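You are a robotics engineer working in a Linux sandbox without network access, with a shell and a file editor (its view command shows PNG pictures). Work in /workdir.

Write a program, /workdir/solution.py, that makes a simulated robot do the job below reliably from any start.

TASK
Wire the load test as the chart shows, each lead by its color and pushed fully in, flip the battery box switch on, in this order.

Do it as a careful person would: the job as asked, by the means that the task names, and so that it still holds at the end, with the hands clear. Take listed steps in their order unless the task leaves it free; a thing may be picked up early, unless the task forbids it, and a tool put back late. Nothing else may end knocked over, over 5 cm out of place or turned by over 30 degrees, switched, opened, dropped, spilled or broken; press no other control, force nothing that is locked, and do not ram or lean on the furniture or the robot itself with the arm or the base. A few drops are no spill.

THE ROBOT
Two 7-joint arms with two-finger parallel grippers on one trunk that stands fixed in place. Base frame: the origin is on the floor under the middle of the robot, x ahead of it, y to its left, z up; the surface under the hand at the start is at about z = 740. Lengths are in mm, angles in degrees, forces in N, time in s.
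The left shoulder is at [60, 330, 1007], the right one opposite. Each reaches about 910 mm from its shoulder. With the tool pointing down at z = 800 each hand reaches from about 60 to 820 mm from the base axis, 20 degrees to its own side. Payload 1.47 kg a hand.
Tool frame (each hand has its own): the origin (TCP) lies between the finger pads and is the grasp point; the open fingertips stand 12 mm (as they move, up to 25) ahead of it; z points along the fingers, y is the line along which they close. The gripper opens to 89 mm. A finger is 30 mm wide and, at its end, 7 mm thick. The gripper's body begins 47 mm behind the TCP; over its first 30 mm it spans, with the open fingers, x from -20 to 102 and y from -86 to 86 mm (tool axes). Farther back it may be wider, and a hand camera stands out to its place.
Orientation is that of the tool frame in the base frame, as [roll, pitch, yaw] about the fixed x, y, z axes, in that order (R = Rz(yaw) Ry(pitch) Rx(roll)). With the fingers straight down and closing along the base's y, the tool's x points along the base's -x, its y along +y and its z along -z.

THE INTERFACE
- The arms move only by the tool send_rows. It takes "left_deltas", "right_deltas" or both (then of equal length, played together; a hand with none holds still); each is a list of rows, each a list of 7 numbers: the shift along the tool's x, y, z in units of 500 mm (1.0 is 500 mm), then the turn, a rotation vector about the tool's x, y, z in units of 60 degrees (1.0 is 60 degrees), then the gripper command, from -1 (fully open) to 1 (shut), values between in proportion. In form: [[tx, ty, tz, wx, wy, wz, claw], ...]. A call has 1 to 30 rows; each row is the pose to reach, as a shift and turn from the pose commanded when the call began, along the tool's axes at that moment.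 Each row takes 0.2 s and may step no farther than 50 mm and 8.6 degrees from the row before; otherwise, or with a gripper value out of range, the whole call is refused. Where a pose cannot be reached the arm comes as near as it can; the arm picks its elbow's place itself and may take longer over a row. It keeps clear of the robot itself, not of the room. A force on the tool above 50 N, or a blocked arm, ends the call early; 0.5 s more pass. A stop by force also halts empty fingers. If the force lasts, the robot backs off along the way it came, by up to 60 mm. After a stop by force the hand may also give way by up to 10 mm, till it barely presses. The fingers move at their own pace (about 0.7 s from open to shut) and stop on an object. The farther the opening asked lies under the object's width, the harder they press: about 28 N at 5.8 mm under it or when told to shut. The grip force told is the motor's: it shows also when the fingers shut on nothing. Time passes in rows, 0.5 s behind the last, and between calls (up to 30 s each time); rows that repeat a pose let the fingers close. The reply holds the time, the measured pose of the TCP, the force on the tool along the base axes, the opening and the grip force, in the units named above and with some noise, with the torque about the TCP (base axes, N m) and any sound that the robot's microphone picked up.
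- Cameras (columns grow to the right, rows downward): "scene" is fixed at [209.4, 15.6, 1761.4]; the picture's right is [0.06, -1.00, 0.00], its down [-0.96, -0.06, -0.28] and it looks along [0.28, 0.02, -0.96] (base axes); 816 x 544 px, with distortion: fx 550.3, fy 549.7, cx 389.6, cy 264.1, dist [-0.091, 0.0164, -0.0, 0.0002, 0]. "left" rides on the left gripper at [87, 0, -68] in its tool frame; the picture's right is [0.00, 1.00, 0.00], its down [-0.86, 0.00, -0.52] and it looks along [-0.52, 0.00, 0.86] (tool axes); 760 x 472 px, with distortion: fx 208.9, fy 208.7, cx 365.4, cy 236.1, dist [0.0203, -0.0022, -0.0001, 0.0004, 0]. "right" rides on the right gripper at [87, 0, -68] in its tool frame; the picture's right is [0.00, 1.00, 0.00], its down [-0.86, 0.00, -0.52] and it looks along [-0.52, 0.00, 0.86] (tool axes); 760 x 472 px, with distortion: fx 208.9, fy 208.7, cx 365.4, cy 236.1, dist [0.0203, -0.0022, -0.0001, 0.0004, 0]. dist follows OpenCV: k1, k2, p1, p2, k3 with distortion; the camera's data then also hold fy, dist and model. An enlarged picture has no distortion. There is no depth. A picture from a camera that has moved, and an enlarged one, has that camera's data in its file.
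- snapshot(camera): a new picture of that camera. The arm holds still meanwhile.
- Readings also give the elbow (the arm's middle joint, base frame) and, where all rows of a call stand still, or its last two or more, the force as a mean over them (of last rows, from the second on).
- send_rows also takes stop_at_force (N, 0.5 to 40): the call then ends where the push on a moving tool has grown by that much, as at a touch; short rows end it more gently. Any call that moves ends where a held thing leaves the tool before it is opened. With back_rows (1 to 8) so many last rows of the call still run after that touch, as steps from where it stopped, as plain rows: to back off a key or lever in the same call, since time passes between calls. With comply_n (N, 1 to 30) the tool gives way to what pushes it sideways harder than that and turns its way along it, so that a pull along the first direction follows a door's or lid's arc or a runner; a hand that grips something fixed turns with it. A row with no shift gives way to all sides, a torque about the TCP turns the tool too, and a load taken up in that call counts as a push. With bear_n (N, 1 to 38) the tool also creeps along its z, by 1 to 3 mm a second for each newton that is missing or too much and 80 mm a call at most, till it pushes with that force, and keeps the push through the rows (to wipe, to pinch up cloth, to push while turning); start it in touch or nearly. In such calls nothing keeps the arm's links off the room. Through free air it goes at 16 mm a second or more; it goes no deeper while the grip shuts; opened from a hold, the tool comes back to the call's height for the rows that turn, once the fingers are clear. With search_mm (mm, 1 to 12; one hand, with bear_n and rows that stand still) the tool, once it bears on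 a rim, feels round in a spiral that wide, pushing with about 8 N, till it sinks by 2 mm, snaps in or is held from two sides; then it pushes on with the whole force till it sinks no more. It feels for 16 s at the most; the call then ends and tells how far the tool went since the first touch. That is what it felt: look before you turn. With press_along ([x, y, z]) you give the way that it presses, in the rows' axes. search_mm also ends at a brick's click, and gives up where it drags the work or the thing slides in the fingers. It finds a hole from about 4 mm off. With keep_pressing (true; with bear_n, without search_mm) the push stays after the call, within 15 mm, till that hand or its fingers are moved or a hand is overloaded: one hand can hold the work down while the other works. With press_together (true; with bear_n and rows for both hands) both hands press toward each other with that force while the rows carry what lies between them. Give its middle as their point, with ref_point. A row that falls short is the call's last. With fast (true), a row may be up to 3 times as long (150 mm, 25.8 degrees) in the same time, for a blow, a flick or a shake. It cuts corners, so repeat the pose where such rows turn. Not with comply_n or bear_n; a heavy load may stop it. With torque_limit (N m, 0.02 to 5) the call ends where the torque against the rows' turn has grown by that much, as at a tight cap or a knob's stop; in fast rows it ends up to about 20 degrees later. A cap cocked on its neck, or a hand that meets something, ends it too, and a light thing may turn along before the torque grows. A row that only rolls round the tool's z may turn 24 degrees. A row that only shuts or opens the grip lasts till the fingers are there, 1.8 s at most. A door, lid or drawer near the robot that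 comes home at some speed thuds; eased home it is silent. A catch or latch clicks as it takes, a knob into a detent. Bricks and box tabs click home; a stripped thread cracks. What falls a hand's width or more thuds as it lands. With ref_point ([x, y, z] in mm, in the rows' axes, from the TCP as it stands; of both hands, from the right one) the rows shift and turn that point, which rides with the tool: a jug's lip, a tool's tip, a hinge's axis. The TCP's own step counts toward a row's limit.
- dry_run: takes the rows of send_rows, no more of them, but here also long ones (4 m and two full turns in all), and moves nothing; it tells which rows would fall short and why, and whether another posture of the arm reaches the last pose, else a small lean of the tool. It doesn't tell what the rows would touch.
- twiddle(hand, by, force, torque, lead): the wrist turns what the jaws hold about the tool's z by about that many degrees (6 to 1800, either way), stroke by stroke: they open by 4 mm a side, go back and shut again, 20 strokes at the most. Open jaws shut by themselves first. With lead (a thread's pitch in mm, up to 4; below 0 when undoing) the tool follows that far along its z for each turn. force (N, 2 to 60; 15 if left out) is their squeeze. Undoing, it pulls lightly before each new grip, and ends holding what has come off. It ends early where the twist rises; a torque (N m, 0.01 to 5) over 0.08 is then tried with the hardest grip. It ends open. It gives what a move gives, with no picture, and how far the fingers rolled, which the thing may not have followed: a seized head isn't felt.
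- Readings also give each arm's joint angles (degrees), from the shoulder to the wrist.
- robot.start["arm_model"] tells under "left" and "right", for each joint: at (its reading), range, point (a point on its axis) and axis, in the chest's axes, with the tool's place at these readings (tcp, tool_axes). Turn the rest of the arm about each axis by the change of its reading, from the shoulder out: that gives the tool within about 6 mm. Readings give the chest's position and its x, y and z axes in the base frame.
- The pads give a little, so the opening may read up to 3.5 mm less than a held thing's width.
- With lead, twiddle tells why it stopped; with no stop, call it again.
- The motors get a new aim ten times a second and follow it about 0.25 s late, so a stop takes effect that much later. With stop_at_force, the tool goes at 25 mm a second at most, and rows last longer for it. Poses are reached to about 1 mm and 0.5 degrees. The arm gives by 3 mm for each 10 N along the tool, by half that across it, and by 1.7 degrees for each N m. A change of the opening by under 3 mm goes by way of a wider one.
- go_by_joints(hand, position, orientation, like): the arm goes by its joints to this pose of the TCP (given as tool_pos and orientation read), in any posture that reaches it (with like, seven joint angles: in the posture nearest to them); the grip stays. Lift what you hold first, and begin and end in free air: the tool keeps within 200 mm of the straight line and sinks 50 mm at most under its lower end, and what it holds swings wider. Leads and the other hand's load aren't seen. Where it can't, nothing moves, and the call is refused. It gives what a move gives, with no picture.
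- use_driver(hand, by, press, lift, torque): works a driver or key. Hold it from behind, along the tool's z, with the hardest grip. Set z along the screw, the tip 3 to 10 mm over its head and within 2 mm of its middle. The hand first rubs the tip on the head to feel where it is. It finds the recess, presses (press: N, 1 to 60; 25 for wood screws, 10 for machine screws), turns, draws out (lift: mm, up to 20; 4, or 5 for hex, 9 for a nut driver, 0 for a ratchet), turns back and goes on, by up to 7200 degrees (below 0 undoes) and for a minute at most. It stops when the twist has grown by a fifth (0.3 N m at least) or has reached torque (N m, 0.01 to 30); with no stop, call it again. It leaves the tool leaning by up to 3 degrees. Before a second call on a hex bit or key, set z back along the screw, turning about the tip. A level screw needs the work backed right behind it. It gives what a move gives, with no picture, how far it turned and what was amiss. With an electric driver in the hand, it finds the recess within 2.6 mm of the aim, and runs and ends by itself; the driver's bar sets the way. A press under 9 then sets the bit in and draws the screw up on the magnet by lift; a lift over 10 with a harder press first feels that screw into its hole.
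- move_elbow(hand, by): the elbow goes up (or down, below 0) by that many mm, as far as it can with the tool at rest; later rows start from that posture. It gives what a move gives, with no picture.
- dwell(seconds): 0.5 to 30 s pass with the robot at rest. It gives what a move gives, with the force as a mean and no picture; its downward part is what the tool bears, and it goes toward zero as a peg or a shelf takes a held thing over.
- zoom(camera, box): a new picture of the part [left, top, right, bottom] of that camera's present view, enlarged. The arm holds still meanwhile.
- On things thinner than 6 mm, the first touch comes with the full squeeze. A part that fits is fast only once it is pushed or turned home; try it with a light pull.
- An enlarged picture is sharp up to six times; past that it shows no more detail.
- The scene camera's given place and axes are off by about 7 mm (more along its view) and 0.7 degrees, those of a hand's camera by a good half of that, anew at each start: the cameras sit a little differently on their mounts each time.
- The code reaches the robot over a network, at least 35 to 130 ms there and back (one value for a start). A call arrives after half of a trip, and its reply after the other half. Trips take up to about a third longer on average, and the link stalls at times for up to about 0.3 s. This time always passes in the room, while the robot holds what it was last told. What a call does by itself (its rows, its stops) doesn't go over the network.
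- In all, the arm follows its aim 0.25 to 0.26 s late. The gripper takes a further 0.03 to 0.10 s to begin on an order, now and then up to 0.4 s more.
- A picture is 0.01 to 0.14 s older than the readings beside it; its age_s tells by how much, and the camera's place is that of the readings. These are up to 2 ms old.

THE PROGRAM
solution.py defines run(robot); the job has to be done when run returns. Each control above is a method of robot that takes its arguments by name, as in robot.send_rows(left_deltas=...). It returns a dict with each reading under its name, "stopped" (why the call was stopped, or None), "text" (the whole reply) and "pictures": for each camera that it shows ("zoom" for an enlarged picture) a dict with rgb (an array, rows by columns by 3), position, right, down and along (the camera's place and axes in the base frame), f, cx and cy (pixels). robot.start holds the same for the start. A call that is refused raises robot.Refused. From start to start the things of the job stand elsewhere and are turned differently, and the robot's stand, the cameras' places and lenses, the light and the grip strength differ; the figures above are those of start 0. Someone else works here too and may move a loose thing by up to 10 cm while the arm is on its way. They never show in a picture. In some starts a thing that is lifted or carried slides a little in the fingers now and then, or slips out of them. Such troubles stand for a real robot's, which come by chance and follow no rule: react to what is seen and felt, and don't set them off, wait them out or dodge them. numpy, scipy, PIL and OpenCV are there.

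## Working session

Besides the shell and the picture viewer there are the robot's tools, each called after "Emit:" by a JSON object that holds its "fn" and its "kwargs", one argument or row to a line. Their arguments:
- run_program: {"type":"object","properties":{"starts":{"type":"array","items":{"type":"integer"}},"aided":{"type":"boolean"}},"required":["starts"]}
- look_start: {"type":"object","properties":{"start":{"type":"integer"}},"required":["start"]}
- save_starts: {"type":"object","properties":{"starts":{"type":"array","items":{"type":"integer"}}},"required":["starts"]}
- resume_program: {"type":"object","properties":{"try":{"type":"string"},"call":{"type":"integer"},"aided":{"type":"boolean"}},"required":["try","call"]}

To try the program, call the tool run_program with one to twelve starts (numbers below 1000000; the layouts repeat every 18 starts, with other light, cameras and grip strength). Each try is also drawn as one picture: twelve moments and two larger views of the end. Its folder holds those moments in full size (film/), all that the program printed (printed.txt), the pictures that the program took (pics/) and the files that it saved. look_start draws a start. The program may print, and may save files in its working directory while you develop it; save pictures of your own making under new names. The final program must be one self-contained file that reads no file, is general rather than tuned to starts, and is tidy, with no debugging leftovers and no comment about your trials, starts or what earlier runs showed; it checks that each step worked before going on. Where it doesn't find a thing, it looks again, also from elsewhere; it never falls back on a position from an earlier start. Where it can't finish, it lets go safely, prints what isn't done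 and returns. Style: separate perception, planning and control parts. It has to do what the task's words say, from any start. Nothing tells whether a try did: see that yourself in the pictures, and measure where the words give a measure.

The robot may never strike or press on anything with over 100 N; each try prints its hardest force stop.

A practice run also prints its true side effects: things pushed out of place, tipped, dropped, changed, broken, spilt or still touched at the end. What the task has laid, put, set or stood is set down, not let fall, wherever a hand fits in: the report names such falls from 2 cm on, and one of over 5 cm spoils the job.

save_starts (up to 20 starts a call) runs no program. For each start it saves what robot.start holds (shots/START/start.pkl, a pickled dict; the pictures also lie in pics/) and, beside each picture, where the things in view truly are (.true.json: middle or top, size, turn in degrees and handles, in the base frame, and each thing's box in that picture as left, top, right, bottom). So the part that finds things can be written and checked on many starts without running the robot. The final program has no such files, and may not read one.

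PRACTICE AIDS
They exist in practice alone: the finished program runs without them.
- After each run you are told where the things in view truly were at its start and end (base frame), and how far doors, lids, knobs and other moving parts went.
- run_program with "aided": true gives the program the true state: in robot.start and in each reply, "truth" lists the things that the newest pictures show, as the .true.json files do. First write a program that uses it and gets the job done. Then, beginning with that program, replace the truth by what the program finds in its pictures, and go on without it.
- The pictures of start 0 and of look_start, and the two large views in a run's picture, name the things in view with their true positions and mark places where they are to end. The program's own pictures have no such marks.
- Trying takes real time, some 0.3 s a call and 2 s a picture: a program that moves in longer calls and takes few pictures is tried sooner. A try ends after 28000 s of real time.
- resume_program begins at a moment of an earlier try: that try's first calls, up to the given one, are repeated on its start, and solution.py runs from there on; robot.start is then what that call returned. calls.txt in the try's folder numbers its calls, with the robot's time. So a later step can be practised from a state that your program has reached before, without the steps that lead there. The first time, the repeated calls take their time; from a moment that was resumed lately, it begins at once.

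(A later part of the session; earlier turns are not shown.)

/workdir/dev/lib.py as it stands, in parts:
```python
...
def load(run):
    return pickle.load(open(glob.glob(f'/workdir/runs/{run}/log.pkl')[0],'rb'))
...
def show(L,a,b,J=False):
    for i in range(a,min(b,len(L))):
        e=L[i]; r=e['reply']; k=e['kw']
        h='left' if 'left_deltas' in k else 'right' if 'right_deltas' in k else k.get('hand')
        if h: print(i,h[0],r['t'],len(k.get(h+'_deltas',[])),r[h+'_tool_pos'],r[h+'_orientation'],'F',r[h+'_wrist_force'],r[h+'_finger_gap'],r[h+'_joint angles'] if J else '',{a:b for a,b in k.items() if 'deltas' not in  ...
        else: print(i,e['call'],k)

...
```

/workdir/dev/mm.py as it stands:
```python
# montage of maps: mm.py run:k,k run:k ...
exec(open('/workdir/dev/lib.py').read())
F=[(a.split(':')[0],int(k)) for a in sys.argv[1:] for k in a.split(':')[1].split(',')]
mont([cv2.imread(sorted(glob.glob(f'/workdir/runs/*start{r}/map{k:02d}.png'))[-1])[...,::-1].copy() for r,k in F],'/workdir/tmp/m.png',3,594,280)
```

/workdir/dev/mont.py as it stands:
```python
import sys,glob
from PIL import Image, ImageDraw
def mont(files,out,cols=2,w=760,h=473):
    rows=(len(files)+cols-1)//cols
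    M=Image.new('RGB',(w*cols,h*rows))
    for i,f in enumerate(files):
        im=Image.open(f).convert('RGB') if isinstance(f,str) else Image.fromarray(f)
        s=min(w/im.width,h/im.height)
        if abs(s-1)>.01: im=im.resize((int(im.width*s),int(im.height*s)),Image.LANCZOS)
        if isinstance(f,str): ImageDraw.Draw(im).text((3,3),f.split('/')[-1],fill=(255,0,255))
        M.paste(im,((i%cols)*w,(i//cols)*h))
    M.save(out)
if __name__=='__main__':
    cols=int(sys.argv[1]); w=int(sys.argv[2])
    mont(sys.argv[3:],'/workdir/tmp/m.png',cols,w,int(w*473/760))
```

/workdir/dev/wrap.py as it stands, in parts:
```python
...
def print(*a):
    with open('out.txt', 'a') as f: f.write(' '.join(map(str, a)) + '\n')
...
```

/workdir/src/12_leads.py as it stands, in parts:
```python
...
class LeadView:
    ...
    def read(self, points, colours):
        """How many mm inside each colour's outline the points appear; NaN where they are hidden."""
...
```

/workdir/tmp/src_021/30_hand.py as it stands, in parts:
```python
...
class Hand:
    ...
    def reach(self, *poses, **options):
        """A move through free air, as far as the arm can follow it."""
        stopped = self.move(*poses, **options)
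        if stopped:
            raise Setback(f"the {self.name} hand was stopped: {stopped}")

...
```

```bash
cd /workdir && grep -v -e "   box" -e "^inspect" -e "   look" -e "^loose" runs/028_start698821/out.txt | awk '/^== 7 /{p=1} p' | cut -c1-230 | head -150; grep -h "   look" runs/028_*/out.txt | grep -c .; grep -H "look 1" runs/028_*/out.txt | cut -c1-150 | head -20
```

```text
== 7 call 271 t 442.4 [('red', 'yellow', 'orange')] ('left', 'yellow', None, -8.0, 18.0, array([-89.,  16.,   0.]), 18.0, 0.0) []
   close (array([0.42, 0.11, 0.  ]), np.float64(-0.1))
   touch 0.2 [ 0.8 -0.3  1.5]
   gap 11.0 0
wiring: the left hand can't reach that far
== 8 call 309 t 505.9 [('red', 'yellow', 'orange')] ('left', 'red', ('battery', '+'), -14.0, 18.0, array([147., 148.,  36.]), 42.0, 27.779301035046096) []
   close (array([ 0.92,  0.55, -0.  ]), np.float64(0.1))
   touch 0.1 [0.2 0.1 0.1]
   gap 10.8 0
wiring: the left hand was stopped: stopped in row 2 (left hand): the force on the tool changed by as much as was asked; the commanded pose now lies on the row's line, as far along as the tool got
== 9 call 350 t 563.3 [('red', 'yellow', 'orange')] ('left', 'red', ('battery', '+'), -8.0, 18.0, array([156., 156.,  36.]), 42.0, 0.0) []
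   close (array([1.5 , 0.45, 0.  ]), np.float64(-0.8))
   touch -0.0 [-0.1 -0.4  0.4]
   gap 10.8 0
   line up [0.13 0.47 0.  ] [-0.04  0.3   0.3 ] 10.8
   a 10.7 [-2.7   0.83 -2.13]
   b -0.6 [-13.43   1.01   5.02] ['heard: snap'] 10.8
== 10 call 383 t 618.1 [('red', 'yellow', 'orange')] ('right', 'red', None, 4.0, 14.5, array([-59.,  64.,   0.]), 8.0, 0.0) []
   close (array([-1.78, -0.27,  0.  ]), np.float64(0.4))
   touch 0.1 [-0.1 -0.2  0.2]
   gap 11.0 0
== 11 call 410 t 668.9 [('red', 'yellow', 'orange')] ('right', 'red', ('ammeter', 'IN'), -8.0, 18.0, array([216.,  35.,  36.]), 42.0, 0.0) [('yellow', ['red'])]
   close (array([-1.86,  0.23, -0.  ]), np.float64(-0.0))
   touch 0.1 [-0.7 -0.4  0.7]
   gap 10.6 0
   line up [ 0.2   1.35 -0.  ] [-0.    0.15 -0.6 ] 10.6
   a 11.7 [-1.34  0.44 -1.76]
   b -1.8 [-8.38 -1.06  0.63] ['heard: snap'] 10.6
== 12 call 444 t 728.4 [('yellow', 'orange')] ('left', 'yellow', ('ammeter', 'OUT'), -8.0, 18.0, array([ 186., -141.,   36.]), 42.0, 0.0) []
wiring: the left hand can't reach that far
== 13 call 472 t 771.5 [('yellow', 'orange')] ('left', 'yellow', ('ammeter', 'OUT'), -8.0, 18.0, array([ 186., -141.,   36.]), 45.0, 0.0) []
wiring: the left hand can't reach that far
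== 14 call 502 t 812.5 [('orange', 'yellow')] ('right', 'orange', ('converter', 'OUT+'), -8.0, 18.0, array([173., 130.,  36.]), 42.0, 3.9816833150466366) []
   close (array([ 1.06,  0.36, -0.01]), np.float64(0.1))
   touch 0.1 [ 0.3 -0.2  0.3]
   gap 10.9 0
   line up [-0.06  0.45  0.  ] [-0.13  1.04  0.3 ] 10.9
   a 11.3 [-2.84 -1.03 -0.57]
   b 0.2 [-11.89  -3.18   3.8 ] ['heard: snap'] 10.9
== 15 call 536 t 866.8 [('orange', 'yellow')] ('right', 'orange', ('load', '+'), -8.0, 18.0, array([115.,  65.,  36.]), 45.0, 0.0) []
   close (array([-0.11,  0.26,  0.  ]), np.float64(0.1))
   touch 0.1 [ 0.1 -0.1  2.1]
   gap 10.7 0
   line up [0.93 0.77 0.  ] [ 0.05  0.3  -0.3 ] 10.7
   a 11.3 [-2.11  1.58 -2.72]
   b -0.6 [-8.73  3.25 -1.48] ['heard: snap'] 10.7
== 16 call 570 t 920.5 [('yellow',)] ('left', 'yellow', None, -17.0, 18.0, array([-22.,   8.,   0.]), 18.0, 0.0) []
wiring: the left hand can't reach that far
== 17 call 600 t 963.8 [('yellow',)] ('left', 'yellow', None, -17.0, 18.0, array([-22.,   8.,   0.]), 18.0, 0.0) []
wiring: the left hand can't reach that far
== 18 call 630 t 1004.1 [('yellow',)] ('left', 'yellow', None, 1.0, 18.0, array([-22.,   8.,   0.]), 18.0, 0.0) []
wiring: the left hand can't reach that far
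== 19 call 659 t 1045.7 [('yellow',)] ('left', 'yellow', None, 1.0, 18.0, array([-22.,   8.,   0.]), 18.0, 0.0) []
wiring: the left hand can't reach that far
== 20 call 690 t 1087.7 [('yellow',)] ('left', 'yellow', None, 10.0, 18.0, array([-22.,   8.,   0.]), 18.0, 0.0) []
   close (array([0.24, 0.05, 0.  ]), np.float64(-0.2))
wiring: the left hand can't reach that far
== 21 call 725 t 1136.0 [('yellow',)] ('left', 'yellow', None, 10.0, 18.0, array([-20.,   8.,   0.]), 18.0, 0.0) []
   close (array([ 0.6 , -0.05, -0.  ]), np.float64(-0.3))
wiring: the left hand can't reach that far
== 22 call 758 t 1183.0 [('yellow',)] ('left', 'yellow', None, -43.0, 11.0, array([-30.,   8.,   0.]), 8.0, 0.0) []
   close (array([0., 0., 0.]), np.float64(0.0))
   touch -0.0 [-1.6  0.3  2.9]
   gap 2.8 0
wiring: the left hand can't reach that far
== 23 call 798 t 1240.3 [('yellow',)] ('left', 'yellow', None, -43.0, 11.0, array([-30.,   8.,   0.]), 8.0, 0.0) []
   close (array([0., 0., 0.]), np.float64(0.0))
   touch 0.1 [-0.4  0.7 -0.5]
   gap 2.8 0
wiring: the left hand can't reach that far
== 24 call 836 t 1295.7 [('yellow',)] ('right', 'yellow', None, -67.0, 11.0, array([-29.,   8.,   0.]), 8.0, 0.0) []
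   close (array([0., 0., 0.]), np.float64(0.0))
   touch 0.1 [ 0.9 -0.1  0.1]
   gap 2.6 -4
wiring: the right hand can't reach that far
== 25 call 877 t 1357.5 [('yellow',)] ('left', 'yellow', ('ammeter', 'OUT'), -8.0, 18.0, array([ 200., -135.,   36.]), 42.0, 0.0) []
wiring: the left hand can't reach that far
== 26 call 907 t 1397.9 [('yellow',)] ('left', 'yellow', ('ammeter', 'OUT'), -8.0, 18.0, array([ 200., -136.,   36.]), 42.0, 0.0) []
wiring: the left hand can't reach that far
== 27 call 937 t 1438.9 [('yellow',)] ('right', 'yellow', None, -17.0, 18.0, array([-23.,   8.,   0.]), 18.0, 0.0) []
   close (array([-0.75,  0.03,  0.  ]), np.float64(-0.0))
   touch 0.3 [ 0.8 -1.2  1. ]
   gap 10.7 0
== 28 call 964 t 1481.2 [('yellow',)] ('left', 'yellow', ('ammeter', 'OUT'), -8.0, 18.0, array([ 219., -136.,   36.]), 42.0, 0.0) []
wiring: the left hand can't reach that far
== 29 call 994 t 1525.3 [('yellow',)] ('left', 'yellow', ('ammeter', 'OUT'), -8.0, 18.0, array([ 219., -136.,   36.]), 42.0, 0.0) []
wiring: the left hand can't reach that far
== 30 call 1024 t 1565.9 [('yellow',)] ('right', 'yellow', None, -17.0, 18.0, array([19.,  8.,  0.]), 18.0, 0.0) []
   close (array([-1.15, -0.17,  0.  ]), np.float64(-0.0))
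   touch 0.2 [ 0.  -0.7  0.6]
   gap 10.8 0
== 31 call 1051 t 1608.6 [('yellow',)] ('left', 'yellow', ('ammeter', 'OUT'), -8.0, 18.0, array([ 196., -143.,   36.]), 42.0, 0.0) []
wiring: the left hand can't reach that far
== 32 call 1081 t 1653.3 [('yellow',)] ('left', 'yellow', ('ammeter', 'OUT'), -8.0, 18.0, array([ 196., -143.,   36.]), 42.0, 0.0) []
wiring: the left hand can't reach that far
== 33 call 1111 t 1693.8 [('yellow',)] ('left', 'yellow', None, -17.0, 18.0, array([-20.,   8.,   0.]), 18.0, 0.0) []
wiring: the left hand can't reach that far
== 34 call 1139 t 1734.8 [('yellow',)] ('left', 'yellow', None, -17.0, 18.0, array([-20.,   8.,   0.]), 18.0, 0.0) []
wiring: the left hand can't reach that far
== 35 call 1169 t 1775.7 [('yellow',)] ('left', 'yellow', None, 1.0, 18.0, array([-20.,   8.,   0.]), 18.0, 0.0) []
wiring: the left hand can't reach that far
== 36 call 1199 t 1818.0 [('yellow',)] ('left', 'yellow', None, 1.0, 18.0, array([-20.,   8.,   0.]), 18.0, 0.0) []
wiring: the left hand can't reach that far
== 37 call 1229 t 1858.4 [('yellow',)] ('left', 'yellow', None, 10.0, 18.0, array([-20.,   8.,   0.]), 18.0, 0.0) []
wiring: the left hand can't reach that far
== 38 call 1260 t 1901.0 [('yellow',)] ('left', 'yellow', None, 10.0, 18.0, array([-20.,   8.,   0.]), 18.0, 0.0) []
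wiring: the left hand can't reach that far
== 39 call 1291 t 1945.8 [('yellow',)] ('left', 'yellow', None, -43.0, 11.0, array([-20.,  16.,   0.]), 8.0, 0.0) []
wiring: the left hand can't reach that far
== 40 call 1319 t 1986.1 [('yellow',)] ('left', 'yellow', None, -43.0, 11.0, array([-20.,  16.,   0.]), 8.0, 0.0) []
wiring: the left hand can't reach that far
== 41 call 1349 t 2028.4 [('yellow',)] ('right', 'yellow', None, -67.0, 11.0, array([-20.,  16.,   0.]), 8.0, 0.0) []
wiring: the right hand can't reach that far
== 42 call 1380 t 2073.7 [('yellow',)] ('right', 'yellow', None, -67.0, 11.0, array([-20.,  16.,   0.]), 8.0, 0.0) []
wiring: the right hand can't reach that far
== 43 call 1411 t 2118.8 [('yellow',)] ('right', 'yellow', None, -91.0, 11.0, array([-20.,  16.,   0.]), 8.0, 0.0) []
wiring: the right hand can't reach that far
== 44 call 1440 t 2163.9 [('yellow',)] ('right', 'yellow', None, -91.0, 11.0, array([-20.,  16.,   0.]), 8.0, 0.0) []
wiring: the right hand can't reach that far
== 45 call 1469 t 2208.3 [('yellow',)] ('right', 'yellow', None, -115.0, 11.0, array([-20.,  16.,   0.]), 8.0, 0.0) []
wiring: the right hand can't reach that far
== 46 call 1498 t 2252.9 [('yellow',)] ('right', 'yellow', None, -115.0, 11.0, array([-20.,  16.,   0.]), 8.0, 0.0) []
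wiring: the right hand can't reach that far
== 47 call 1529 t 2298.7 [('yellow',)] ('right', 'yellow', None, -139.0, 11.0, array([-20.,  16.,   0.]), 8.0, 0.0) []
wiring: the right hand can't reach that far
Not done: the yellow plug is not fully in ammeter OUT.
Not done: the yellow plug is not fully in converter IN+.
Not done: the switch is not on.
real 3197 cpu 247
194
runs/028_start229302/out.txt:   look 1 converter [-0.4, 0.0, 0.2, 0.0] False
runs/028_start43154/out.txt:   look 1 converter [-0.2, -0.2, 0.2, 0.4] False
runs/028_start43154/out.txt:   look 1 converter [-0.2, 0.0, 0.0, 0.0] False
runs/028_start698821/out.txt:   look 1 converter [-0.6, 99.0, 99.0, 0.2] False
runs/028_start698821/out.txt:   look 1 converter [-0.2, 99.0, 99.0, 0.4] False
runs/028_start698821/out.txt:   look 1 converter [-0.6, 99.0, 0.0, 0.2] False
runs/028_start698821/out.txt:   look 1 converter [-0.4, 99.0, 0.0, 0.2] False
runs/028_start698821/out.txt:   look 1 converter [-0.4, 99.0, 0.0, 0.2] False
runs/028_start698821/out.txt:   look 1 converter [-0.4, 99.0, -0.2, 0.2] False
runs/028_start698821/out.txt:   look 1 converter [-0.6, 99.0, -0.2, 0.2] False
runs/028_start698821/out.txt:   look 1 converter [-0.4, 99.0, -0.2, 0.2] False
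runs/028_start698821/out.txt:   look 1 converter [-0.6, 99.0, -0.2, 0.2] False
runs/028_start698821/out.txt:   look 1 converter [-0.6, 99.0, -0.2, 0.2] False
runs/028_start698821/out.txt:   look 1 converter [-0.6, 99.0, 0.0, 0.2] False
runs/028_start698821/out.txt:   look 1 converter [-0.4, 99.0, 0.0, 0.2] False
runs/028_start698821/out.txt:   look 1 converter [-0.6, 99.0, -0.2, 0.4] False
runs/028_start698821/out.txt:   look 1 converter [-0.4, 99.0, 0.2, 0.4] False
runs/028_start698821/out.txt:   look 1 converter [-0.6, 99.0, 0.0, 0.2] False
runs/028_start698821/out.txt:   look 1 converter [-0.4, 99.0, 0.0, 0.4] False
runs/028_start698821/out.txt:   look 1 converter [-0.6, 99.0, 0.0, 0.2] False
```

```bash
cd /workdir && cat src/20_arm.py src/30_hand.py src/00_head.py
```

```text
# ======================================================================================
# 3. Planning
# ======================================================================================

class Arm:
    """An arm's kinematics, to foresee where the joints go as the tool moves."""

    ELBOW_OUT = np.array([-50.0, 52.0, 80.0, 115.0, -60.0, 62.0, -125.0])

    def __init__(self, model, chest, chest_axes):
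        chest, chest_axes = np.asarray(chest, float), np.asarray(chest_axes, float)
        self.rest, self.limits = np.array(model["at"], float), np.array(model["range"], float)
        self.points = chest + np.array(model["point"]) @ chest_axes
        self.axes = np.array(model["axis"]) @ chest_axes
        self.tool = (chest + np.array(model["tcp"]) @ chest_axes, (np.array(model["tool_axes"]) @ chest_axes).T)

    def chain(self, joints):
        """The tool's pose, and a point and the axis of each joint."""
        turn, shift, points, axes = np.eye(3), np.zeros(3), [], []
        for point, axis, change in zip(self.points, self.axes, joints - self.rest):
            points.append(turn @ point + shift)
            axes.append(turn @ axis)
            own = turn_matrix(axis * change)
            shift, turn = shift + turn @ (point - own @ point), turn @ own
        return (turn @ self.tool[0] + shift, turn @ self.tool[1]), np.array(points), np.array(axes)

    def _toward(self, joints, goal):
        """The least change of the free joints that brings the tool toward a pose."""
        pose, points, axes = self.chain(joints)
        rates = np.vstack([np.radians(np.cross(axes, pose[0] - points)).T, 5 * axes.T])
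        miss = np.concatenate([goal[0] - pose[0], 5 * turn_vector(goal[1] @ pose[1].T)])
        low, high = self.limits.T + np.array([[2.0], [-2.0]])
        for _ in range(2):
            moved = joints + rates.T @ np.linalg.solve(rates @ rates.T + 0.05 * np.eye(6), miss)
            stuck = ((moved < low) & (joints <= low)) | ((moved > high) & (joints >= high))
            if not stuck.any():
                break
            rates = rates * ~stuck
        return np.clip(moved, low, high), norm(miss)

    def follow(self, joints, poses):
        """The joints after straight moves through the poses; None where the arm can't follow."""
        for goal in poses:
            for pose in between(self.chain(joints)[0], goal, 40.0, 10.0) + [goal] * 3:
                joints, miss = self._toward(joints, pose)
            if miss > 1.0 or joints[3] < 32.0:
                return None
        return joints

    def posture_for(self, joints, poses):
        """The joints at the first pose from which the arm can follow the rest; or None.

        Where the present posture won't do, one is found by going backward from a good one at the end."""
        for seed, way in ((joints, poses[:1]), (self.ELBOW_OUT, poses[::-1]), (self.ELBOW_OUT, poses[:1])):
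            first = self.follow(seed, way)
            if first is not None and self.follow(first, poses[1:]) is not None:
                return first
        return None


# ======================================================================================
# 4. Control
# ======================================================================================

class Setback(Exception):
    """A step did not work."""


class Hand:
    """One arm with its gripper and its camera."""

    def __init__(self, robot, name):
        start = robot.start
        self.robot, self.name, self.reading = robot, name, start
        self.arm = Arm(start["arm_model"][name], start["chest position"], start["chest axes"])
        self.aim = self.pose
        self.opening = self.gap
        self.mount = np.zeros(6)
        self.heard = []
        self._first = (self.pose, View(start["pictures"][name]))

    def _read(self, key):
        return np.array(self.reading[f"{self.name}_{key}"], float)

    @property
    def pose(self):
        return self._read("tool_pos"), Rotation.from_euler("xyz", self._read("orientation"), degrees=True).as_matrix()

    @property
    def joints(self):
        return self._read("joint angles")

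    @property
    def force(self):
        return self._read("mean force" if f"{self.name}_mean force" in self.reading else "wrist_force")

    @property
    def gap(self):
        return float(self._read("finger_gap"))

    @property
    def fell_short(self):
        return "out of reach" in self.reading["text"]

    @property
    def fingers(self):
        """The corners of a block round each finger."""
        place, axes = self.pose
        outline = ((-1.5, 27), (9, 27), (-1.5, -20), (22, -20))
        return [place + np.array([[x, side * (self.gap / 2 + y), z] for x in (-17, 17) for y, z in outline]) @ axes.T
                for side in (-1, 1)]

    def _take(self, reading):
        self.reading = reading
        self.heard += [line for line in reading["text"].split("\n") if line.startswith("heard")]

    def has_heard(self, sound):
        return any(sound in line for line in self.heard)

    def move(self, *poses, opening=None, stride=35.0, rest=0, **options):
        """Go straight through the poses, stride mm a row; tell why it stopped, if it did."""
        self.opening = self.opening if opening is None else opening
        claw = float(np.clip(1 - 2 * self.opening / FULL_GAP, -1, 1))
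        way = []
        for start, end in zip((self.aim,) + poses, poses or (self.aim,)):
            way += between(start, end, stride)
        way += way[-1:] * rest
        for first in range(0, len(way), 30):
            place, axes = self.aim
            rows = [[*map(float, axes.T @ (p - place) / 500), *map(float, turn_vector(axes.T @ a) / 60), claw]
                    for p, a in way[first:first + 30]]
            self._take(self.robot.send_rows(**{f"{self.name}_deltas": rows}, **options))
            self.aim = way[first:first + 30][-1]
            if self.reading["stopped"] or self.fell_short or "bear_n" in options:
                self.aim = self.pose
                return self.reading["stopped"]
        return None

    def reach(self, *poses, **options):
        """A move through free air, as far as the arm can follow it."""
        stopped = self.move(*poses, **options)
        if stopped:
            raise Setback(f"the {self.name} hand was stopped: {stopped}")

    def go(self, *poses, **options):
        """A move through free air that has to arrive."""
        self.reach(*poses, **options)
        if self.fell_short:
            raise Setback(f"the {self.name} hand can't reach that far")

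    def rise(self, height):
        """Go up to this height over the table; more toward the trunk if the arm is too short for that."""
        for back in (0.6, 2.0):
            if self.aim[0][2] < TABLE + height - 3:
                self.reach(aloft(self.aim, height, back))

    def shifted(self, shift):
        return self.aim[0] + shift, self.aim[1]

    def settle(self, *poses, **options):
        """A move through free air that ends at rest; later moves count from where it truly ends."""
        self.reach(*poses, rest=2, **options)
        self.aim = self.pose

    def take_posture(self, pose, like=Arm.ELBOW_OUT):
        """Go to a pose high over the table, in a posture like the given one."""
        self.rise(SWING_HEIGHT)
        joints = self.arm.follow(like, [pose])
        self.reading = self.robot.go_by_joints(
            hand=self.name, position=pose[0].tolist(), like=(like if joints is None else joints).tolist(),
            orientation=Rotation.from_matrix(pose[1]).as_euler("xyz", degrees=True).tolist())
        self.aim = pose if norm(pose[0] - self.pose[0]) < 5 else self.pose

    def snapshot(self):
        return View(self.robot.snapshot(camera=self.name)["pictures"][self.name], self.mount)

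    def zoom(self, points):
        """An enlarged picture that holds these points."""
        (place, axes), first = self._first
        pixels = View(first.picture, self.mount).pixels((points - self.pose[0]) @ self.pose[1] @ axes.T + place)
        frame = np.array(first.rgb.shape[1::-1], float)
        size = frame * np.clip((np.ptp(pixels, axis=0) / frame).max(), 1 / 6, 1.0)
        corner = np.clip((pixels.min(axis=0) + pixels.max(axis=0) - size) / 2, 0, frame - size)
        return self.zoom_box((*corner, *(corner + size)))

    def zoom_past_fingers(self):
        """An enlarged picture of the part of the view that the fingers leave free."""
        first = self._first[1]
        half, (rows, columns) = 1.08 * first.focal[0], first.rgb.shape[:2]
        return self.zoom_box((first.centre[0] - half, 0, first.centre[0] + half, 2 * half * rows / columns))

    def zoom_box(self, box):
        reply = self.robot.zoom(camera=self.name, box=[int(round(edge)) for edge in box])
        return View(reply["pictures"]["zoom"], self.mount)


"""Wire the converter load test as its chart shows, then switch the battery box on.

Lengths are in mm, angles in degrees, forces in N.  The parts of this file:
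  1. the job and the measures of its things
  2. perception: pictures in, places out
  3. planning: places in, choices out
  4. control: the motions, and the checks that follow each of them
"""
from dataclasses import dataclass, replace
from itertools import permutations, product

import cv2
import numpy as np
from scipy import ndimage
from scipy.optimize import least_squares
from scipy.spatial.transform import Rotation

# ======================================================================================
# 1. The job and the measures of its things
# ======================================================================================

# The boxes, from the left, and their sockets, from the left, with the colour of each.
SOCKETS = {
    "battery": (("+", "red"), ("-", "black")),
    "ammeter": (("IN", "red"), ("OUT", "yellow")),
    "converter": (("IN-", "black"), ("IN+", "red"), ("OUT+", "red"), ("OUT-", "black")),
    "load": (("+", "red"), ("-", "black")),
}
CHART = {
    "red": (("battery", "+"), ("ammeter", "IN")),
    "black": (("battery", "-"), ("converter", "IN-")),
    "yellow": (("ammeter", "OUT"), ("converter", "IN+")),
    "orange": (("converter", "OUT+"), ("load", "+")),
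    "blue": (("converter", "OUT-"), ("load", "-")),
}
COLOUR_OF = {socket: colour for colour, sockets in CHART.items() for socket in sockets}
BOX_WIDTH = {"battery": 113.0, "ammeter": 98.0, "converter": 168.0, "load": 108.0}
BOX_GAP = 25.0              # about this much lies between two boxes
SOCKET_PITCH = 40.0
SOCKET_HEIGHT = 42.0        # over the table
SWITCH_HEIGHT = 87.0
ROCKER_ARM, ROCKER_DOWN = 11.0, 88.4            # where its right end, ON, is pressed, and how high that then lies
HOLE_RING, DISC_RADIUS = 2.8, 7.9

# A plug, measured from its middle toward its pin.
PLUG_TAIL, PLUG_FRONT, PIN_TIP, PLUG_RADIUS = -27.0, 11.0, 27.0, 5.5
PLUG_PROFILE = ((-27.1, -27.0, -17.1, -17.0), (2.0, 2.6, 4.4, PLUG_RADIUS))     # its radius along it
PIN_LENGTH = PIN_TIP - PLUG_FRONT
FLUSH, SNAP_PLAY = 0.35, 2.0        # how far a plug may be seen to stand out when fully in, and when just snapped in
CABLE_LENGTH = 340.0
TRACK_STEP = 4.0            # a cable is traced in such steps

TABLE = 740.0
UP = np.array([0.0, 0.0, 1.0])
SIDE = {"left": 1.0, "right": -1.0}
FULL_GAP = 89.0
FINGER_WIDTH, FINGER_REACH = 30.0, 25.2         # the tips of nearly shut fingers stand this far ahead of the TCP
TOOL_TILT = 8.0                                 # keeps the gripper's body off the boxes
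TOOL_ROLL = {("battery", "-"): -12.0, ("converter", "IN-"): 18.0}       # and off the tall ammeter beside these
HOVER = 120.0                                   # a hand comes down on a plug from this height
SWING_HEIGHT = 240.0                            # no lower than this does an arm change its posture
BOX_LEEWAY = 44.0                               # no box is pushed farther from its place
GATE = 60.0                                     # a plug is lined up this far short of its seat
EDGE_MARGIN = 92.0                              # no plug is laid nearer to the table's edge
CLUTTER_HEIGHT = 56.0                           # of the other things on the table
HAND_CAMERA = np.array([87.0, 0.0, -68.0])      # in the tool's frame


def heading(yaw, pitch=0.0):
    """The unit vector that points to this side and this much upward."""
    yaw, pitch = np.radians([yaw, pitch])
    return np.array([np.cos(yaw) * np.cos(pitch), np.sin(yaw) * np.cos(pitch), np.sin(pitch)])


def yaw_of(vector):
    return float(np.degrees(np.arctan2(vector[1], vector[0])))


def wrap(angle):
    return (angle + 180.0) % 360.0 - 180.0


def norm(vector):
    return np.linalg.norm(vector, axis=-1)


def tool_axes(yaw, tilt, roll=0.0):
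    """A tool that points down, its camera looking toward yaw, its fingers tilted forward."""
    lean = Rotation.from_euler("ZXY", [yaw, roll, -tilt], degrees=True).as_matrix()
    return lean @ np.diag([-1.0, 1.0, -1.0])


def turn_matrix(rotation_vector):
    return cv2.Rodrigues(np.radians(np.asarray(rotation_vector, float)))[0]


def turn_vector(matrix):
    return Rotation.from_matrix(matrix).as_rotvec(degrees=True)


def raised(pose, height):
    return pose[0] + UP * height, pose[1]


def aloft(pose, height, back=0.6):
    """The pose, taken up to this height over the table, and back a little where it is far out."""
    missing = max(0.0, TABLE + height - pose[0][2])
    return pose[0] + [np.clip(450 - pose[0][0], -back * missing, 0), 0, missing], pose[1]


def between(start, end, stride, swing=7.0):
    """Poses on the straight way from start to end, no more than stride and swing apart."""
    shift, turn = end[0] - start[0], turn_vector(start[1].T @ end[1])
    count = int(max(1, np.ceil(norm(shift) / stride), np.ceil(norm(turn) / swing)))
    return [(start[0] + shift * part, start[1] @ turn_matrix(turn * part))
            for part in np.arange(1, count + 1) / count]
```

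```bash
cd /workdir && cat > tmp/a.py <<'E'
exec(open('/workdir/dev/lib.py').read())
L=load('028_start698821')
show(L,271,286,True); print(); show(L,444,449,True); print(); show(L,690,700,True); print(); show(L,1349,1355,True)
for i,e in enumerate(L):
    r=e['reply']
    if r.get('stopped') and 'as much as was asked' not in r['stopped']: print('STOP'); show(L,i-3,i+2,True)
E
python tmp/a.py | cut -c1-520; python dev/mm.py 698821:7,8,12,47
```

```text
271 l 449.6 10 [372.2, 264.1, 838.7] [179.8, 8.1, 171.1] F [-0.3, -0.3, -0.3] 18.3 [-114.7, 36.9, 120.4, 161.0, -50.3, 42.5, -140.6] {} []
272 l 451.4 6 [373.7, 264.4, 820.0] [179.8, 8.1, 171.1] F [0.1, 0.3, -0.6] 18.3 [-112.2, 32.5, 115.9, 161.4, -52.4, 37.2, -139.7] {'stop_at_force': 2.5} []
273 zoom {'camera': 'left', 'box': [287, 171, 441, 266]}
274 l 453.9 9 [373.6, 263.4, 777.0] [179.8, 8.1, 171.2] F [-0.3, 0.1, -0.3] 18.3 [-101.7, 18.3, 102.6, 162.4, -52.6, 21.3, -139.2] {'stop_at_force': 2.5} []
275 l 456.8 14 [372.4, 263.3, 767.3] [-179.7, 8.1, 171.2] F [0.8, -0.3, 1.5] 18.3 [-96.3, 14.8, 96.6, 162.7, -51.3, 16.9, -140.2] {'stop_at_force': 2.5} ["stopped in row 11 (left hand): the force on the tool changed by as much as was asked; the commanded pose now lies on the row's line, as far along as the tool got"]
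276 l 457.6 1 [372.0, 263.2, 768.3] [-179.7, 8.1, 171.2] F [-0.5, -0.1, -0.1] 18.3 [-97.0, 15.3, 97.3, 162.7, -51.6, 17.4, -140.0] {} []
277 l 459.1 2 [372.1, 263.2, 768.3] [-179.7, 8.1, 171.2] F [1.0, 0.3, -0.6] 11.0 [-97.0, 15.3, 97.3, 162.7, -51.6, 17.4, -140.0] {} []
278 l 464.7 8 [300.5, 276.8, 783.3] [179.8, 8.1, 171.2] F [0.9, 0.2, -0.6] 11.0 [-151.7, 26.6, 152.3, 178.9, -34.8, 20.1, -154.2] {'stop_at_force': 2.5} ["left hand out of reach, approached as far as the arm can: row 7 (row 7: the arm would meet the robot's body; short by 18.0 mm and 0.0 degrees)"]
279 l 466.5 6 [300.7, 276.7, 769.1] [179.8, 8.1, 171.2] F [1.6, 0.0, -0.2] 11.0 [-152.4, 20.1, 152.3, 178.7, -37.1, 13.7, -152.3] {'stop_at_force': 2.5} []
280 l 467.4 1 [300.7, 276.7, 769.1] [179.8, 8.1, 171.2] F [-0.2, 0.2, -0.1] 17.3 [-152.4, 20.1, 152.3, 178.7, -37.1, 13.7, -152.3] {} []
281 l 469.2 6 [293.0, 276.3, 823.3] [179.8, 8.2, 171.2] F [-0.4, 0.9, -1.1] 17.3 [-149.5, 44.4, 152.9, 178.9, -31.7, 37.9, -155.2] {} []
282 l 470.4 3 [291.3, 277.4, 911.9] [179.9, 8.3, 171.2] F [-0.6, 0.4, -0.7] 17.3 [-133.6, 65.3, 148.2, 168.6, -34.4, 68.1, -147.0] {} []
283 l 472.2 6 [343.2, 461.5, 1021.0] [-180.0, 0.0, 179.8] F [0.6, -0.4, -0.2] 17.3 [-132.2, 59.3, 132.7, 134.3, -39.2, 93.4, -164.1] {} []
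284 r 473.1 2 [344.2, -339.7, 1019.4] [179.9, 0.0, -179.7] F [0.0, -0.2, 0.0] 17.6 [-125.4, 54.1, 141.5, 139.7, -30.2, 87.8, -149.3] {} []
285 l 474.7 5 [321.0, 360.4, 1010.5] [-179.9, 5.8, 179.9] F [-0.6, -0.4, 0.0] 17.3 [-132.7, 64.7, 145.2, 147.8, -33.8, 86.9, -150.5] {} []

444 l 735.2 10 [304.5, 273.3, 854.2] [-179.7, 8.1, 166.1] F [0.7, -0.9, 0.9] 17.7 [-128.0, 58.6, 131.8, 172.0, -49.7, 57.1, -146.3] {} ["left hand out of reach, approached as far as the arm can: row 9 (row 9: the arm would meet the robot's body; short by 14.0 mm and 0.0 degrees)"]
445 l 736.2 2 [303.6, 273.3, 909.1] [-179.7, 8.3, 166.1] F [0.0, 0.2, 1.1] 17.7 [-126.4, 65.4, 140.7, 166.6, -40.7, 68.8, -147.7] {} []
446 l 738.0 6 [341.8, 459.6, 1018.3] [-179.9, 0.4, -179.8] F [0.2, -0.4, -0.5] 17.7 [-132.7, 59.9, 133.0, 135.3, -39.4, 92.9, -163.5] {} []
447 r 739.0 2 [346.2, -338.2, 1015.3] [179.7, 0.3, 180.0] F [-0.1, 0.5, -0.4] 17.4 [-127.6, 52.8, 142.3, 140.6, -29.2, 85.7, -150.5] {} []
448 l 740.5 5 [319.5, 359.8, 1011.3] [179.9, 6.1, 179.8] F [-0.1, 0.9, 0.1] 17.7 [-133.1, 65.0, 145.8, 148.1, -33.7, 86.9, -150.5] {} []

690 l 1090.8 10 [320.1, 269.0, 838.7] [-179.8, 7.7, 166.0] F [0.0, 0.4, 0.1] 17.7 [-103.7, 83.2, 110.5, 166.6, -74.3, 82.9, -129.7] {} []
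691 l 1092.6 6 [321.8, 269.5, 820.0] [-179.9, 7.7, 166.0] F [-0.3, -0.1, 0.2] 17.7 [-103.9, 82.3, 105.7, 167.3, -79.0, 80.9, -129.4] {'stop_at_force': 2.5} []
692 zoom {'camera': 'left', 'box': [290, 175, 441, 268]}
693 l 1094.0 9 [321.1, 269.6, 811.3] [-179.9, 7.7, 166.0] F [-0.4, -0.2, -0.5] 17.7 [-104.1, 81.9, 103.3, 167.8, -81.2, 79.9, -129.2] {'stop_at_force': 2.5} ["left hand out of reach, approached as far as the arm can: row 3 (row 3: the arm would meet the robot's body; short by 6.0 mm and 0.0 degrees)"]
694 l 1094.8 1 [321.2, 269.5, 811.4] [-179.9, 7.7, 166.0] F [-0.2, 0.4, 0.3] 17.7 [-104.1, 82.0, 103.4, 167.8, -81.2, 79.9, -129.2] {} []
695 l 1096.5 6 [314.3, 271.8, 866.9] [-179.8, 7.8, 166.0] F [0.5, -0.4, 0.4] 17.7 [-104.6, 84.5, 118.2, 165.8, -67.2, 86.0, -130.9] {} []
696 l 1097.5 2 [314.0, 271.4, 911.5] [-179.9, 7.8, 166.0] F [0.2, 0.0, -0.3] 17.7 [-101.7, 84.3, 127.5, 161.3, -58.4, 90.6, -130.9] {} []
697 l 1099.3 6 [345.8, 459.3, 1021.9] [-179.6, 0.2, 179.9] F [0.1, 0.7, -0.6] 17.7 [-110.9, 80.0, 132.3, 131.3, -51.8, 112.1, -148.0] {} []
698 r 1100.3 2 [345.0, -337.0, 1021.7] [-179.6, 0.1, 179.9] F [0.5, 0.0, -0.2] 17.7 [-124.6, 53.8, 141.9, 139.4, -30.3, 88.1, -148.3] {} []
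699 l 1101.8 5 [322.5, 360.1, 1013.4] [-179.9, 6.1, 179.9] F [0.8, 0.5, 0.0] 17.7 [-109.0, 81.2, 139.9, 144.7, -46.7, 104.0, -133.5] {} []

1349 r 2033.2 22 [246.4, 301.0, 882.8] [-179.6, 0.3, 148.4] F [0.5, -0.3, 0.0] 11.1 [-88.4, -46.2, 150.8, 68.6, 21.7, 71.0, -85.5] {} ['right hand out of reach, approached as far as the arm can: row 19 (row 19: the arm would meet the other arm; short by 3.0 mm and 0.0 degrees)', 'stops so far: 1, the hardest at 50 N']
1350 l 2034.2 2 [347.4, 462.0, 1018.4] [-180.0, 0.1, 180.0] F [-0.1, 0.2, 0.4] 17.9 [-132.1, 58.4, 132.1, 134.3, -39.3, 92.4, -164.2] {} ['stops so far: 1, the hardest at 50 N']
1351 r 2035.0 1 [246.1, 300.6, 882.8] [-179.7, 0.2, 148.5] F [0.7, -0.3, -0.3] 11.1 [-88.3, -45.9, 150.8, 69.1, 21.7, 70.6, -85.7] {} ['right hand out of reach, approached as far as the arm can: row 1 (row 1: the arm would meet the other arm; short by 27.0 mm and 0.0 degrees)', 'stops so far: 1, the hardest at 50 N']
1352 r 2035.8 1 [246.2, 300.6, 882.8] [-179.7, 0.2, 148.5] F [0.3, 0.3, -0.4] 11.1 [-88.3, -45.9, 150.8, 69.1, 21.7, 70.6, -85.7] {} ['right hand out of reach, approached as far as the arm can: row 1 (row 1: the arm would meet the other arm; short by 26.0 mm and 0.0 degrees)', 'stops so far: 1, the hardest at 50 N']
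1353 r 2039.7 16 [337.9, -338.4, 1019.3] [179.7, 0.1, 179.8] F [0.4, 0.0, 0.2] 17.6 [-112.1, 65.1, 137.3, 139.3, -38.1, 96.3, -138.4] {} ['stops so far: 1, the hardest at 50 N']
1354 l 2041.2 5 [325.8, 360.9, 1009.5] [-179.9, 5.7, -179.9] F [-0.4, -0.3, -0.2] 17.9 [-132.7, 63.5, 144.6, 147.4, -33.9, 86.0, -150.7] {} ['stops so far: 1, the hardest at 50 N']
STOP
759 l 1188.7 6 [274.1, 282.1, 820.4] [179.9, 0.0, 166.3] F [0.3, -0.1, -0.1] 10.7 [-138.1, 46.0, 140.6, 174.9, -36.6, 50.1, -155.9] {'stop_at_force': 2.5} []
760 zoom {'camera': 'left', 'box': [286, 181, 443, 278]}
761 l 1191.6 9 [273.1, 281.3, 776.8] [179.9, -0.1, 166.3] F [-0.7, 1.1, 0.1] 10.7 [-147.8, 28.0, 150.6, 178.0, -27.8, 29.8, -163.3] {'stop_at_force': 2.5} []
762 l 1194.7 14 [273.1, 280.8, 765.2] [179.9, -0.1, 166.3] F [-1.6, 0.3, 2.9] 10.7 [-148.5, 23.1, 151.6, 178.3, -26.8, 24.7, -164.0] {'stop_at_force': 2.5} ['stops so far: 1, the hardest at 50 N', 'stopped in row 13 (left hand): the force on the tool passed its limit at 50 N (the readings are from after the stop); the commanded pose is now the measured one']
763 l 1195.5 1 [273.4, 280.6, 766.4] [179.9, 0.0, 166.3] F [0.1, 0.1, 1.0] 10.7 [-148.5, 23.5, 151.6, 178.3, -26.8, 25.1, -164.0] {} ['stops so far: 1, the hardest at 50 N']
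```

View /workdir/tmp/m.png

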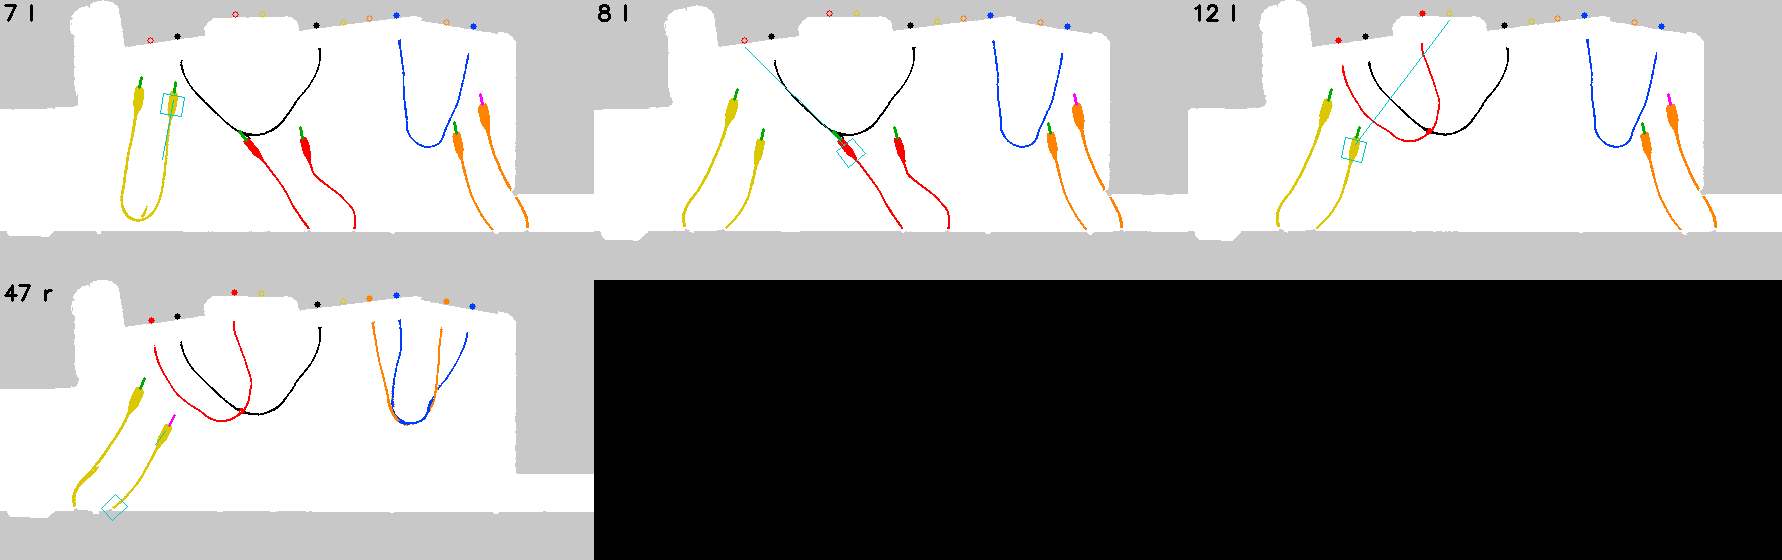

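```bash
cd /workdir && cat > tmp/a.py <<'E'
exec(open('/workdir/dev/lib.py').read())
import re, collections
out=[];ok=[]
for d in sorted(glob.glob('/workdir/runs/0[12]*/log.pkl')):
    run=d.split('/')[-2]
    if int(run[:3])<12: continue
    try: L=load(run)
    except Exception as e: continue
    for i,e in enumerate(L):
        k=e['kw']; r=e['reply']
        h='left' if 'left_deltas' in k else 'right' if 'right_deltas' in k else None
        if not h or 'text' not in r: continue
        m=re.search(r'row \d+: ([^;]*);',r['text'])
        row=(run,i,h,r[h+'_tool_pos'],r[h+'_orientation'],r[h+'_joint angles'],m and m.group(1))
        (out if 'out of reach' in r['text'] else ok).append(row)
pickle.dump((out,ok),open('/workdir/tmp/reach.pkl','wb'))
print(collections.Counter(o[-1] for o in out))
for o in out:
    if o[-1] and 'meet' in o[-1] and not o[0].endswith('698821'): print(o)
E
time python tmp/a.py | cut -c1-260 | head -50
```

```text
Counter({'joint 3, 7 at its end (1 is at the shoulder)': 252, 'the arm is stretched': 230, "the arm would meet the robot's body": 41, 'the arm would meet the other arm': 23, 'joint 7 at its end (1 is at the shoulder)': 12, 'joint 1, 3, 7 at its end (1 is at th
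('014_start79', 169, 'left', [323.9, 222.2, 784.9], [180.0, 7.8, 152.6], [-107.1, 28.1, 113.9, 168.4, -57.3, 27.6, -147.1], "the arm would meet the robot's body")
('014_start79', 196, 'left', [314.8, 223.5, 785.3], [-179.7, 8.3, 158.2], [-96.6, 53.5, 100.9, 167.7, -78.3, 51.1, -128.4], "the arm would meet the robot's body")
('014_start79', 199, 'left', [313.6, 223.8, 775.0], [-179.7, 8.3, 158.2], [-94.9, 52.1, 97.6, 167.7, -81.3, 49.2, -126.9], "the arm would meet the robot's body")
('014_start79', 222, 'left', [313.5, 224.3, 784.7], [180.0, 8.2, 162.8], [-94.5, 61.3, 99.2, 167.6, -82.3, 59.4, -121.6], "the arm would meet the robot's body")
('014_start79', 225, 'left', [312.4, 225.3, 780.4], [-180.0, 8.2, 163.2], [-94.0, 62.6, 97.6, 167.8, -84.2, 60.5, -120.7], "the arm would meet the robot's body")
('014_start79', 248, 'left', [311.9, 224.6, 784.8], [-179.9, 7.8, 164.9], [-94.4, 60.9, 99.6, 167.6, -81.6, 59.5, -119.5], "the arm would meet the robot's body")
('014_start79', 251, 'left', [310.6, 224.9, 772.6], [180.0, 7.9, 164.9], [-93.0, 59.7, 95.9, 167.8, -85.2, 57.7, -117.9], "the arm would meet the robot's body")
('014_start79', 303, 'left', [298.5, 276.6, 784.9], [-179.7, 8.1, 171.7], [-151.9, 27.9, 152.3, 179.3, -33.8, 20.9, -154.7], "the arm would meet the robot's body")
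('014_start79', 322, 'left', [304.4, 268.8, 850.4], [179.6, 8.0, 161.9], [-126.4, 57.8, 130.8, 172.0, -50.9, 56.4, -148.7], "the arm would meet the robot's body")
('014_start79', 329, 'left', [294.8, 277.8, 784.5], [-179.9, 8.0, 161.9], [-154.9, 28.7, 155.6, 180.5, -27.5, 20.3, -170.1], "the arm would meet the robot's body")
('014_start79', 332, 'left', [292.2, 277.8, 784.4], [-179.9, 8.0, 162.0], [-155.9, 29.3, 157.0, 181.1, -26.2, 20.4, -170.8], "the arm would meet the robot's body")
('014_start79', 442, 'left', [301.6, 273.5, 860.2], [-179.8, 8.3, 158.5], [-127.3, 62.3, 131.3, 171.9, -49.7, 60.2, -153.7], "the arm would meet the robot's body")
('014_start79', 608, 'left', [249.7, 249.1, 772.2], [180.0, -0.3, 175.6], [-145.0, 29.0, 159.5, 180.9, -20.8, 28.4, -149.1], "the arm would meet the robot's body")
('014_start79', 609, 'left', [249.6, 249.2, 772.1], [180.0, -0.3, 175.6], [-145.1, 29.0, 159.6, 180.9, -20.7, 28.4, -149.1], "the arm would meet the robot's body")
('020_start123', 203, 'right', [234.5, -222.7, 802.0], [-180.0, 8.2, 141.6], [-129.6, 43.2, 159.0, 181.3, -33.7, 42.5, -81.4], "the arm would meet the robot's body")
real	0m15.093s
user	0m3.866s
sys	0m2.246s
```

```bash
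cd /workdir && cat > tmp/a.py <<'E'
exec(open('/workdir/dev/lib.py').read())
import collections
out,ok=pickle.load(open('/workdir/tmp/reach.pkl','rb'))
print(collections.Counter(o[-1] for o in out).most_common())
print('body j4',sorted(o[5][3] for o in out if o[-1] and 'body' in o[-1]))
j4=np.array([o[5][3] for o in ok]); z=np.array([o[3][2] for o in ok])
for t in (155,160,163,165,167,170,175): 
    print(t,(j4>t).sum(),((j4>t)&(z<800)).sum(),len({o[0] for o in ok if o[5][3]>t}), 'of',len({o[0] for o in ok}))
R=collections.defaultdict(list)
for o in ok:
    if o[5][3]>163 and int(o[0][:3])>=19 and not o[0].endswith('698821'): R[o[0]].append(o)
for r,l in R.items():
    o=max(l,key=lambda o:o[5][3]); print(r,int(r.split('start')[1])%18,len(l),o[1:6])
print([ (o[0],o[1],o[2],o[3]) for o in out if o[-1] and 'other arm' in o[-1]][:30])
for run in sorted({o[0] for o in ok}):
    L=load(run)
    for i,e in enumerate(L):
        r=e['reply']
        if r.get('stopped') and 'passed its limit' in r['stopped']: print(run); show(L,i-1,i+1,True)
E
python tmp/a.py | cut -c1-900
```

```text
[('joint 3, 7 at its end (1 is at the shoulder)', 252), ('the arm is stretched', 230), ("the arm would meet the robot's body", 41), ('the arm would meet the other arm', 23), ('joint 7 at its end (1 is at the shoulder)', 12), ('joint 1, 3, 7 at its end (1 is at the shoulder)', 7), ('joint 4 at its end (1 is at the shoulder)', 3), ('joint 1, 4 at its end (1 is at the shoulder)', 1)]
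body j4 [79.1, 167.6, 167.6, 167.7, 167.7, 167.8, 167.8, 167.8, 167.9, 167.9, 168.1, 168.2, 168.3, 168.4, 168.4, 168.8, 170.7, 171.5, 171.7, 171.9, 171.9, 172.0, 172.0, 172.5, 172.7, 172.8, 172.8, 173.1, 173.5, 174.2, 175.0, 175.3, 178.2, 178.4, 178.9, 179.3, 180.5, 180.9, 180.9, 181.1, 181.3]
155 987 656 37 of 72
160 587 383 18 of 72
163 458 312 17 of 72
165 350 235 17 of 72
167 245 170 15 of 72
170 120 86 12 of 72
175 60 45 5 of 72
019_start111 3 55 (391, 'right', [290.5, -238.0, 767.9], [179.9, 7.6, 150.3], [-129.2, 19.4, 142.5, 174.2, -48.4, 22.8, -90.8])
019_start114 6 10 (447, 'right', [347.9, -223.6, 767.2], [179.9, 8.0, -163.5], [-109.3, 9.8, 120.2, 166.8, -37.2, 12.6, -149.8])
019_start115 7 14 (237, 'right', [292.2, -186.7, 823.4], [-179.8, 8.2, -172.0], [-113.3, 35.9, 138.0, 170.5, -45.0, 38.7, -122.9])
020_start123 15 7 (204, 'right', [234.4, -222.6, 802.0], [-180.0, 8.2, 141.6], [-129.6, 43.2, 159.0, 181.3, -33.7, 42.5, -81.4])
020_start129 3 29 (151, 'right', [266.5, -205.1, 769.4], [-179.8, 7.9, 165.9], [-123.8, 21.4, 145.8, 176.1, -48.3, 22.8, -97.5])
021_start424735 7 14 (408, 'right', [302.6, -180.9, 768.3], [180.0, 8.1, -173.8], [-113.3, 12.5, 136.1, 169.7, -44.1, 15.8, -121.1])
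021_start876837 3 16 (232, 'right', [275.4, -203.4, 785.1], [179.9, 7.9, 164.3], [-117.5, 27.1, 139.4, 174.2, -49.5, 29.9, -96.0])
021_start939840 6 24 (216, 'left', [319.1, 272.6, 774.6], [179.9, -0.1, 162.9], [-128.1, 18.2, 132.4, 168.8, -30.7, 27.2, -163.5])
028_start75138 6 23 (460, 'left', [265.5, 173.0, 766.0], [-180.0, 0.3, 158.3], [-108.3, 15.8, 137.4, 170.8, -28.0, 23.2, -145.5])
[('028_start698821', 848, 'right', [235.9, 288.6, 889.1]), ('028_start698821', 849, 'right', [236.4, 288.5, 889.0]), ('028_start698821', 1349, 'right', [246.4, 301.0, 882.8]), ('028_start698821', 1351, 'right', [246.1, 300.6, 882.8]), ('028_start698821', 1352, 'right', [246.2, 300.6, 882.8]), ('028_start698821', 1380, 'right', [247.6, 293.2, 888.1]), ('028_start698821', 1382, 'right', [247.1, 293.0, 888.5]), ('028_start698821', 1383, 'right', [247.2, 292.9, 888.5]), ('028_start698821', 1411, 'right', [234.7, 275.6, 896.7]), ('028_start698821', 1413, 'right', [234.2, 274.9, 896.7]), ('028_start698821', 1414, 'right', [234.2, 274.9, 896.7]), ('028_start698821', 1440, 'right', [237.1, 275.9, 893.4]), ('028_start698821', 1442, 'right', [236.8, 275.6, 893.8]), ('028_start698821', 1443, 'right', [236.8, 275.6, 893.7]), ('028_start698821', 1469, 'right', [223.1, 256.8, 898.9]), ('028_start69882
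020_start129
336 l 563.4 9 [280.1, 122.1, 775.7] [-179.9, 8.0, 158.1] F [-0.5, -0.1, 0.2] 17.9 [-103.7, 11.0, 140.7, 167.4, -34.2, 16.0, -132.3] {'stop_at_force': 2.5} []
337 l 565.9 10 [280.2, 121.5, 767.0] [-179.9, 7.9, 158.1] F [-0.7, 0.8, 0.1] 17.9 [-102.3, 7.9, 139.6, 167.3, -33.2, 13.1, -132.7] {'stop_at_force': 2.5} ['stops so far: 1, the hardest at 50 N', 'stopped in row 9 (left hand): the force on the tool passed its limit at 50 N (the readings are from after the stop); the commanded pose is now the measured one']
028_start698821
761 l 1191.6 9 [273.1, 281.3, 776.8] [179.9, -0.1, 166.3] F [-0.7, 1.1, 0.1] 10.7 [-147.8, 28.0, 150.6, 178.0, -27.8, 29.8, -163.3] {'stop_at_force': 2.5} []
762 l 1194.7 14 [273.1, 280.8, 765.2] [179.9, -0.1, 166.3] F [-1.6, 0.3, 2.9] 10.7 [-148.5, 23.1, 151.6, 178.3, -26.8, 24.7, -164.0] {'stop_at_force': 2.5} ['stops so far: 1, the hardest at 50 N', 'stopped in row 13 (left hand): the force on the tool passed its limit at 50 N (the readings are from after the stop); the commanded pose is now the measured one']
```

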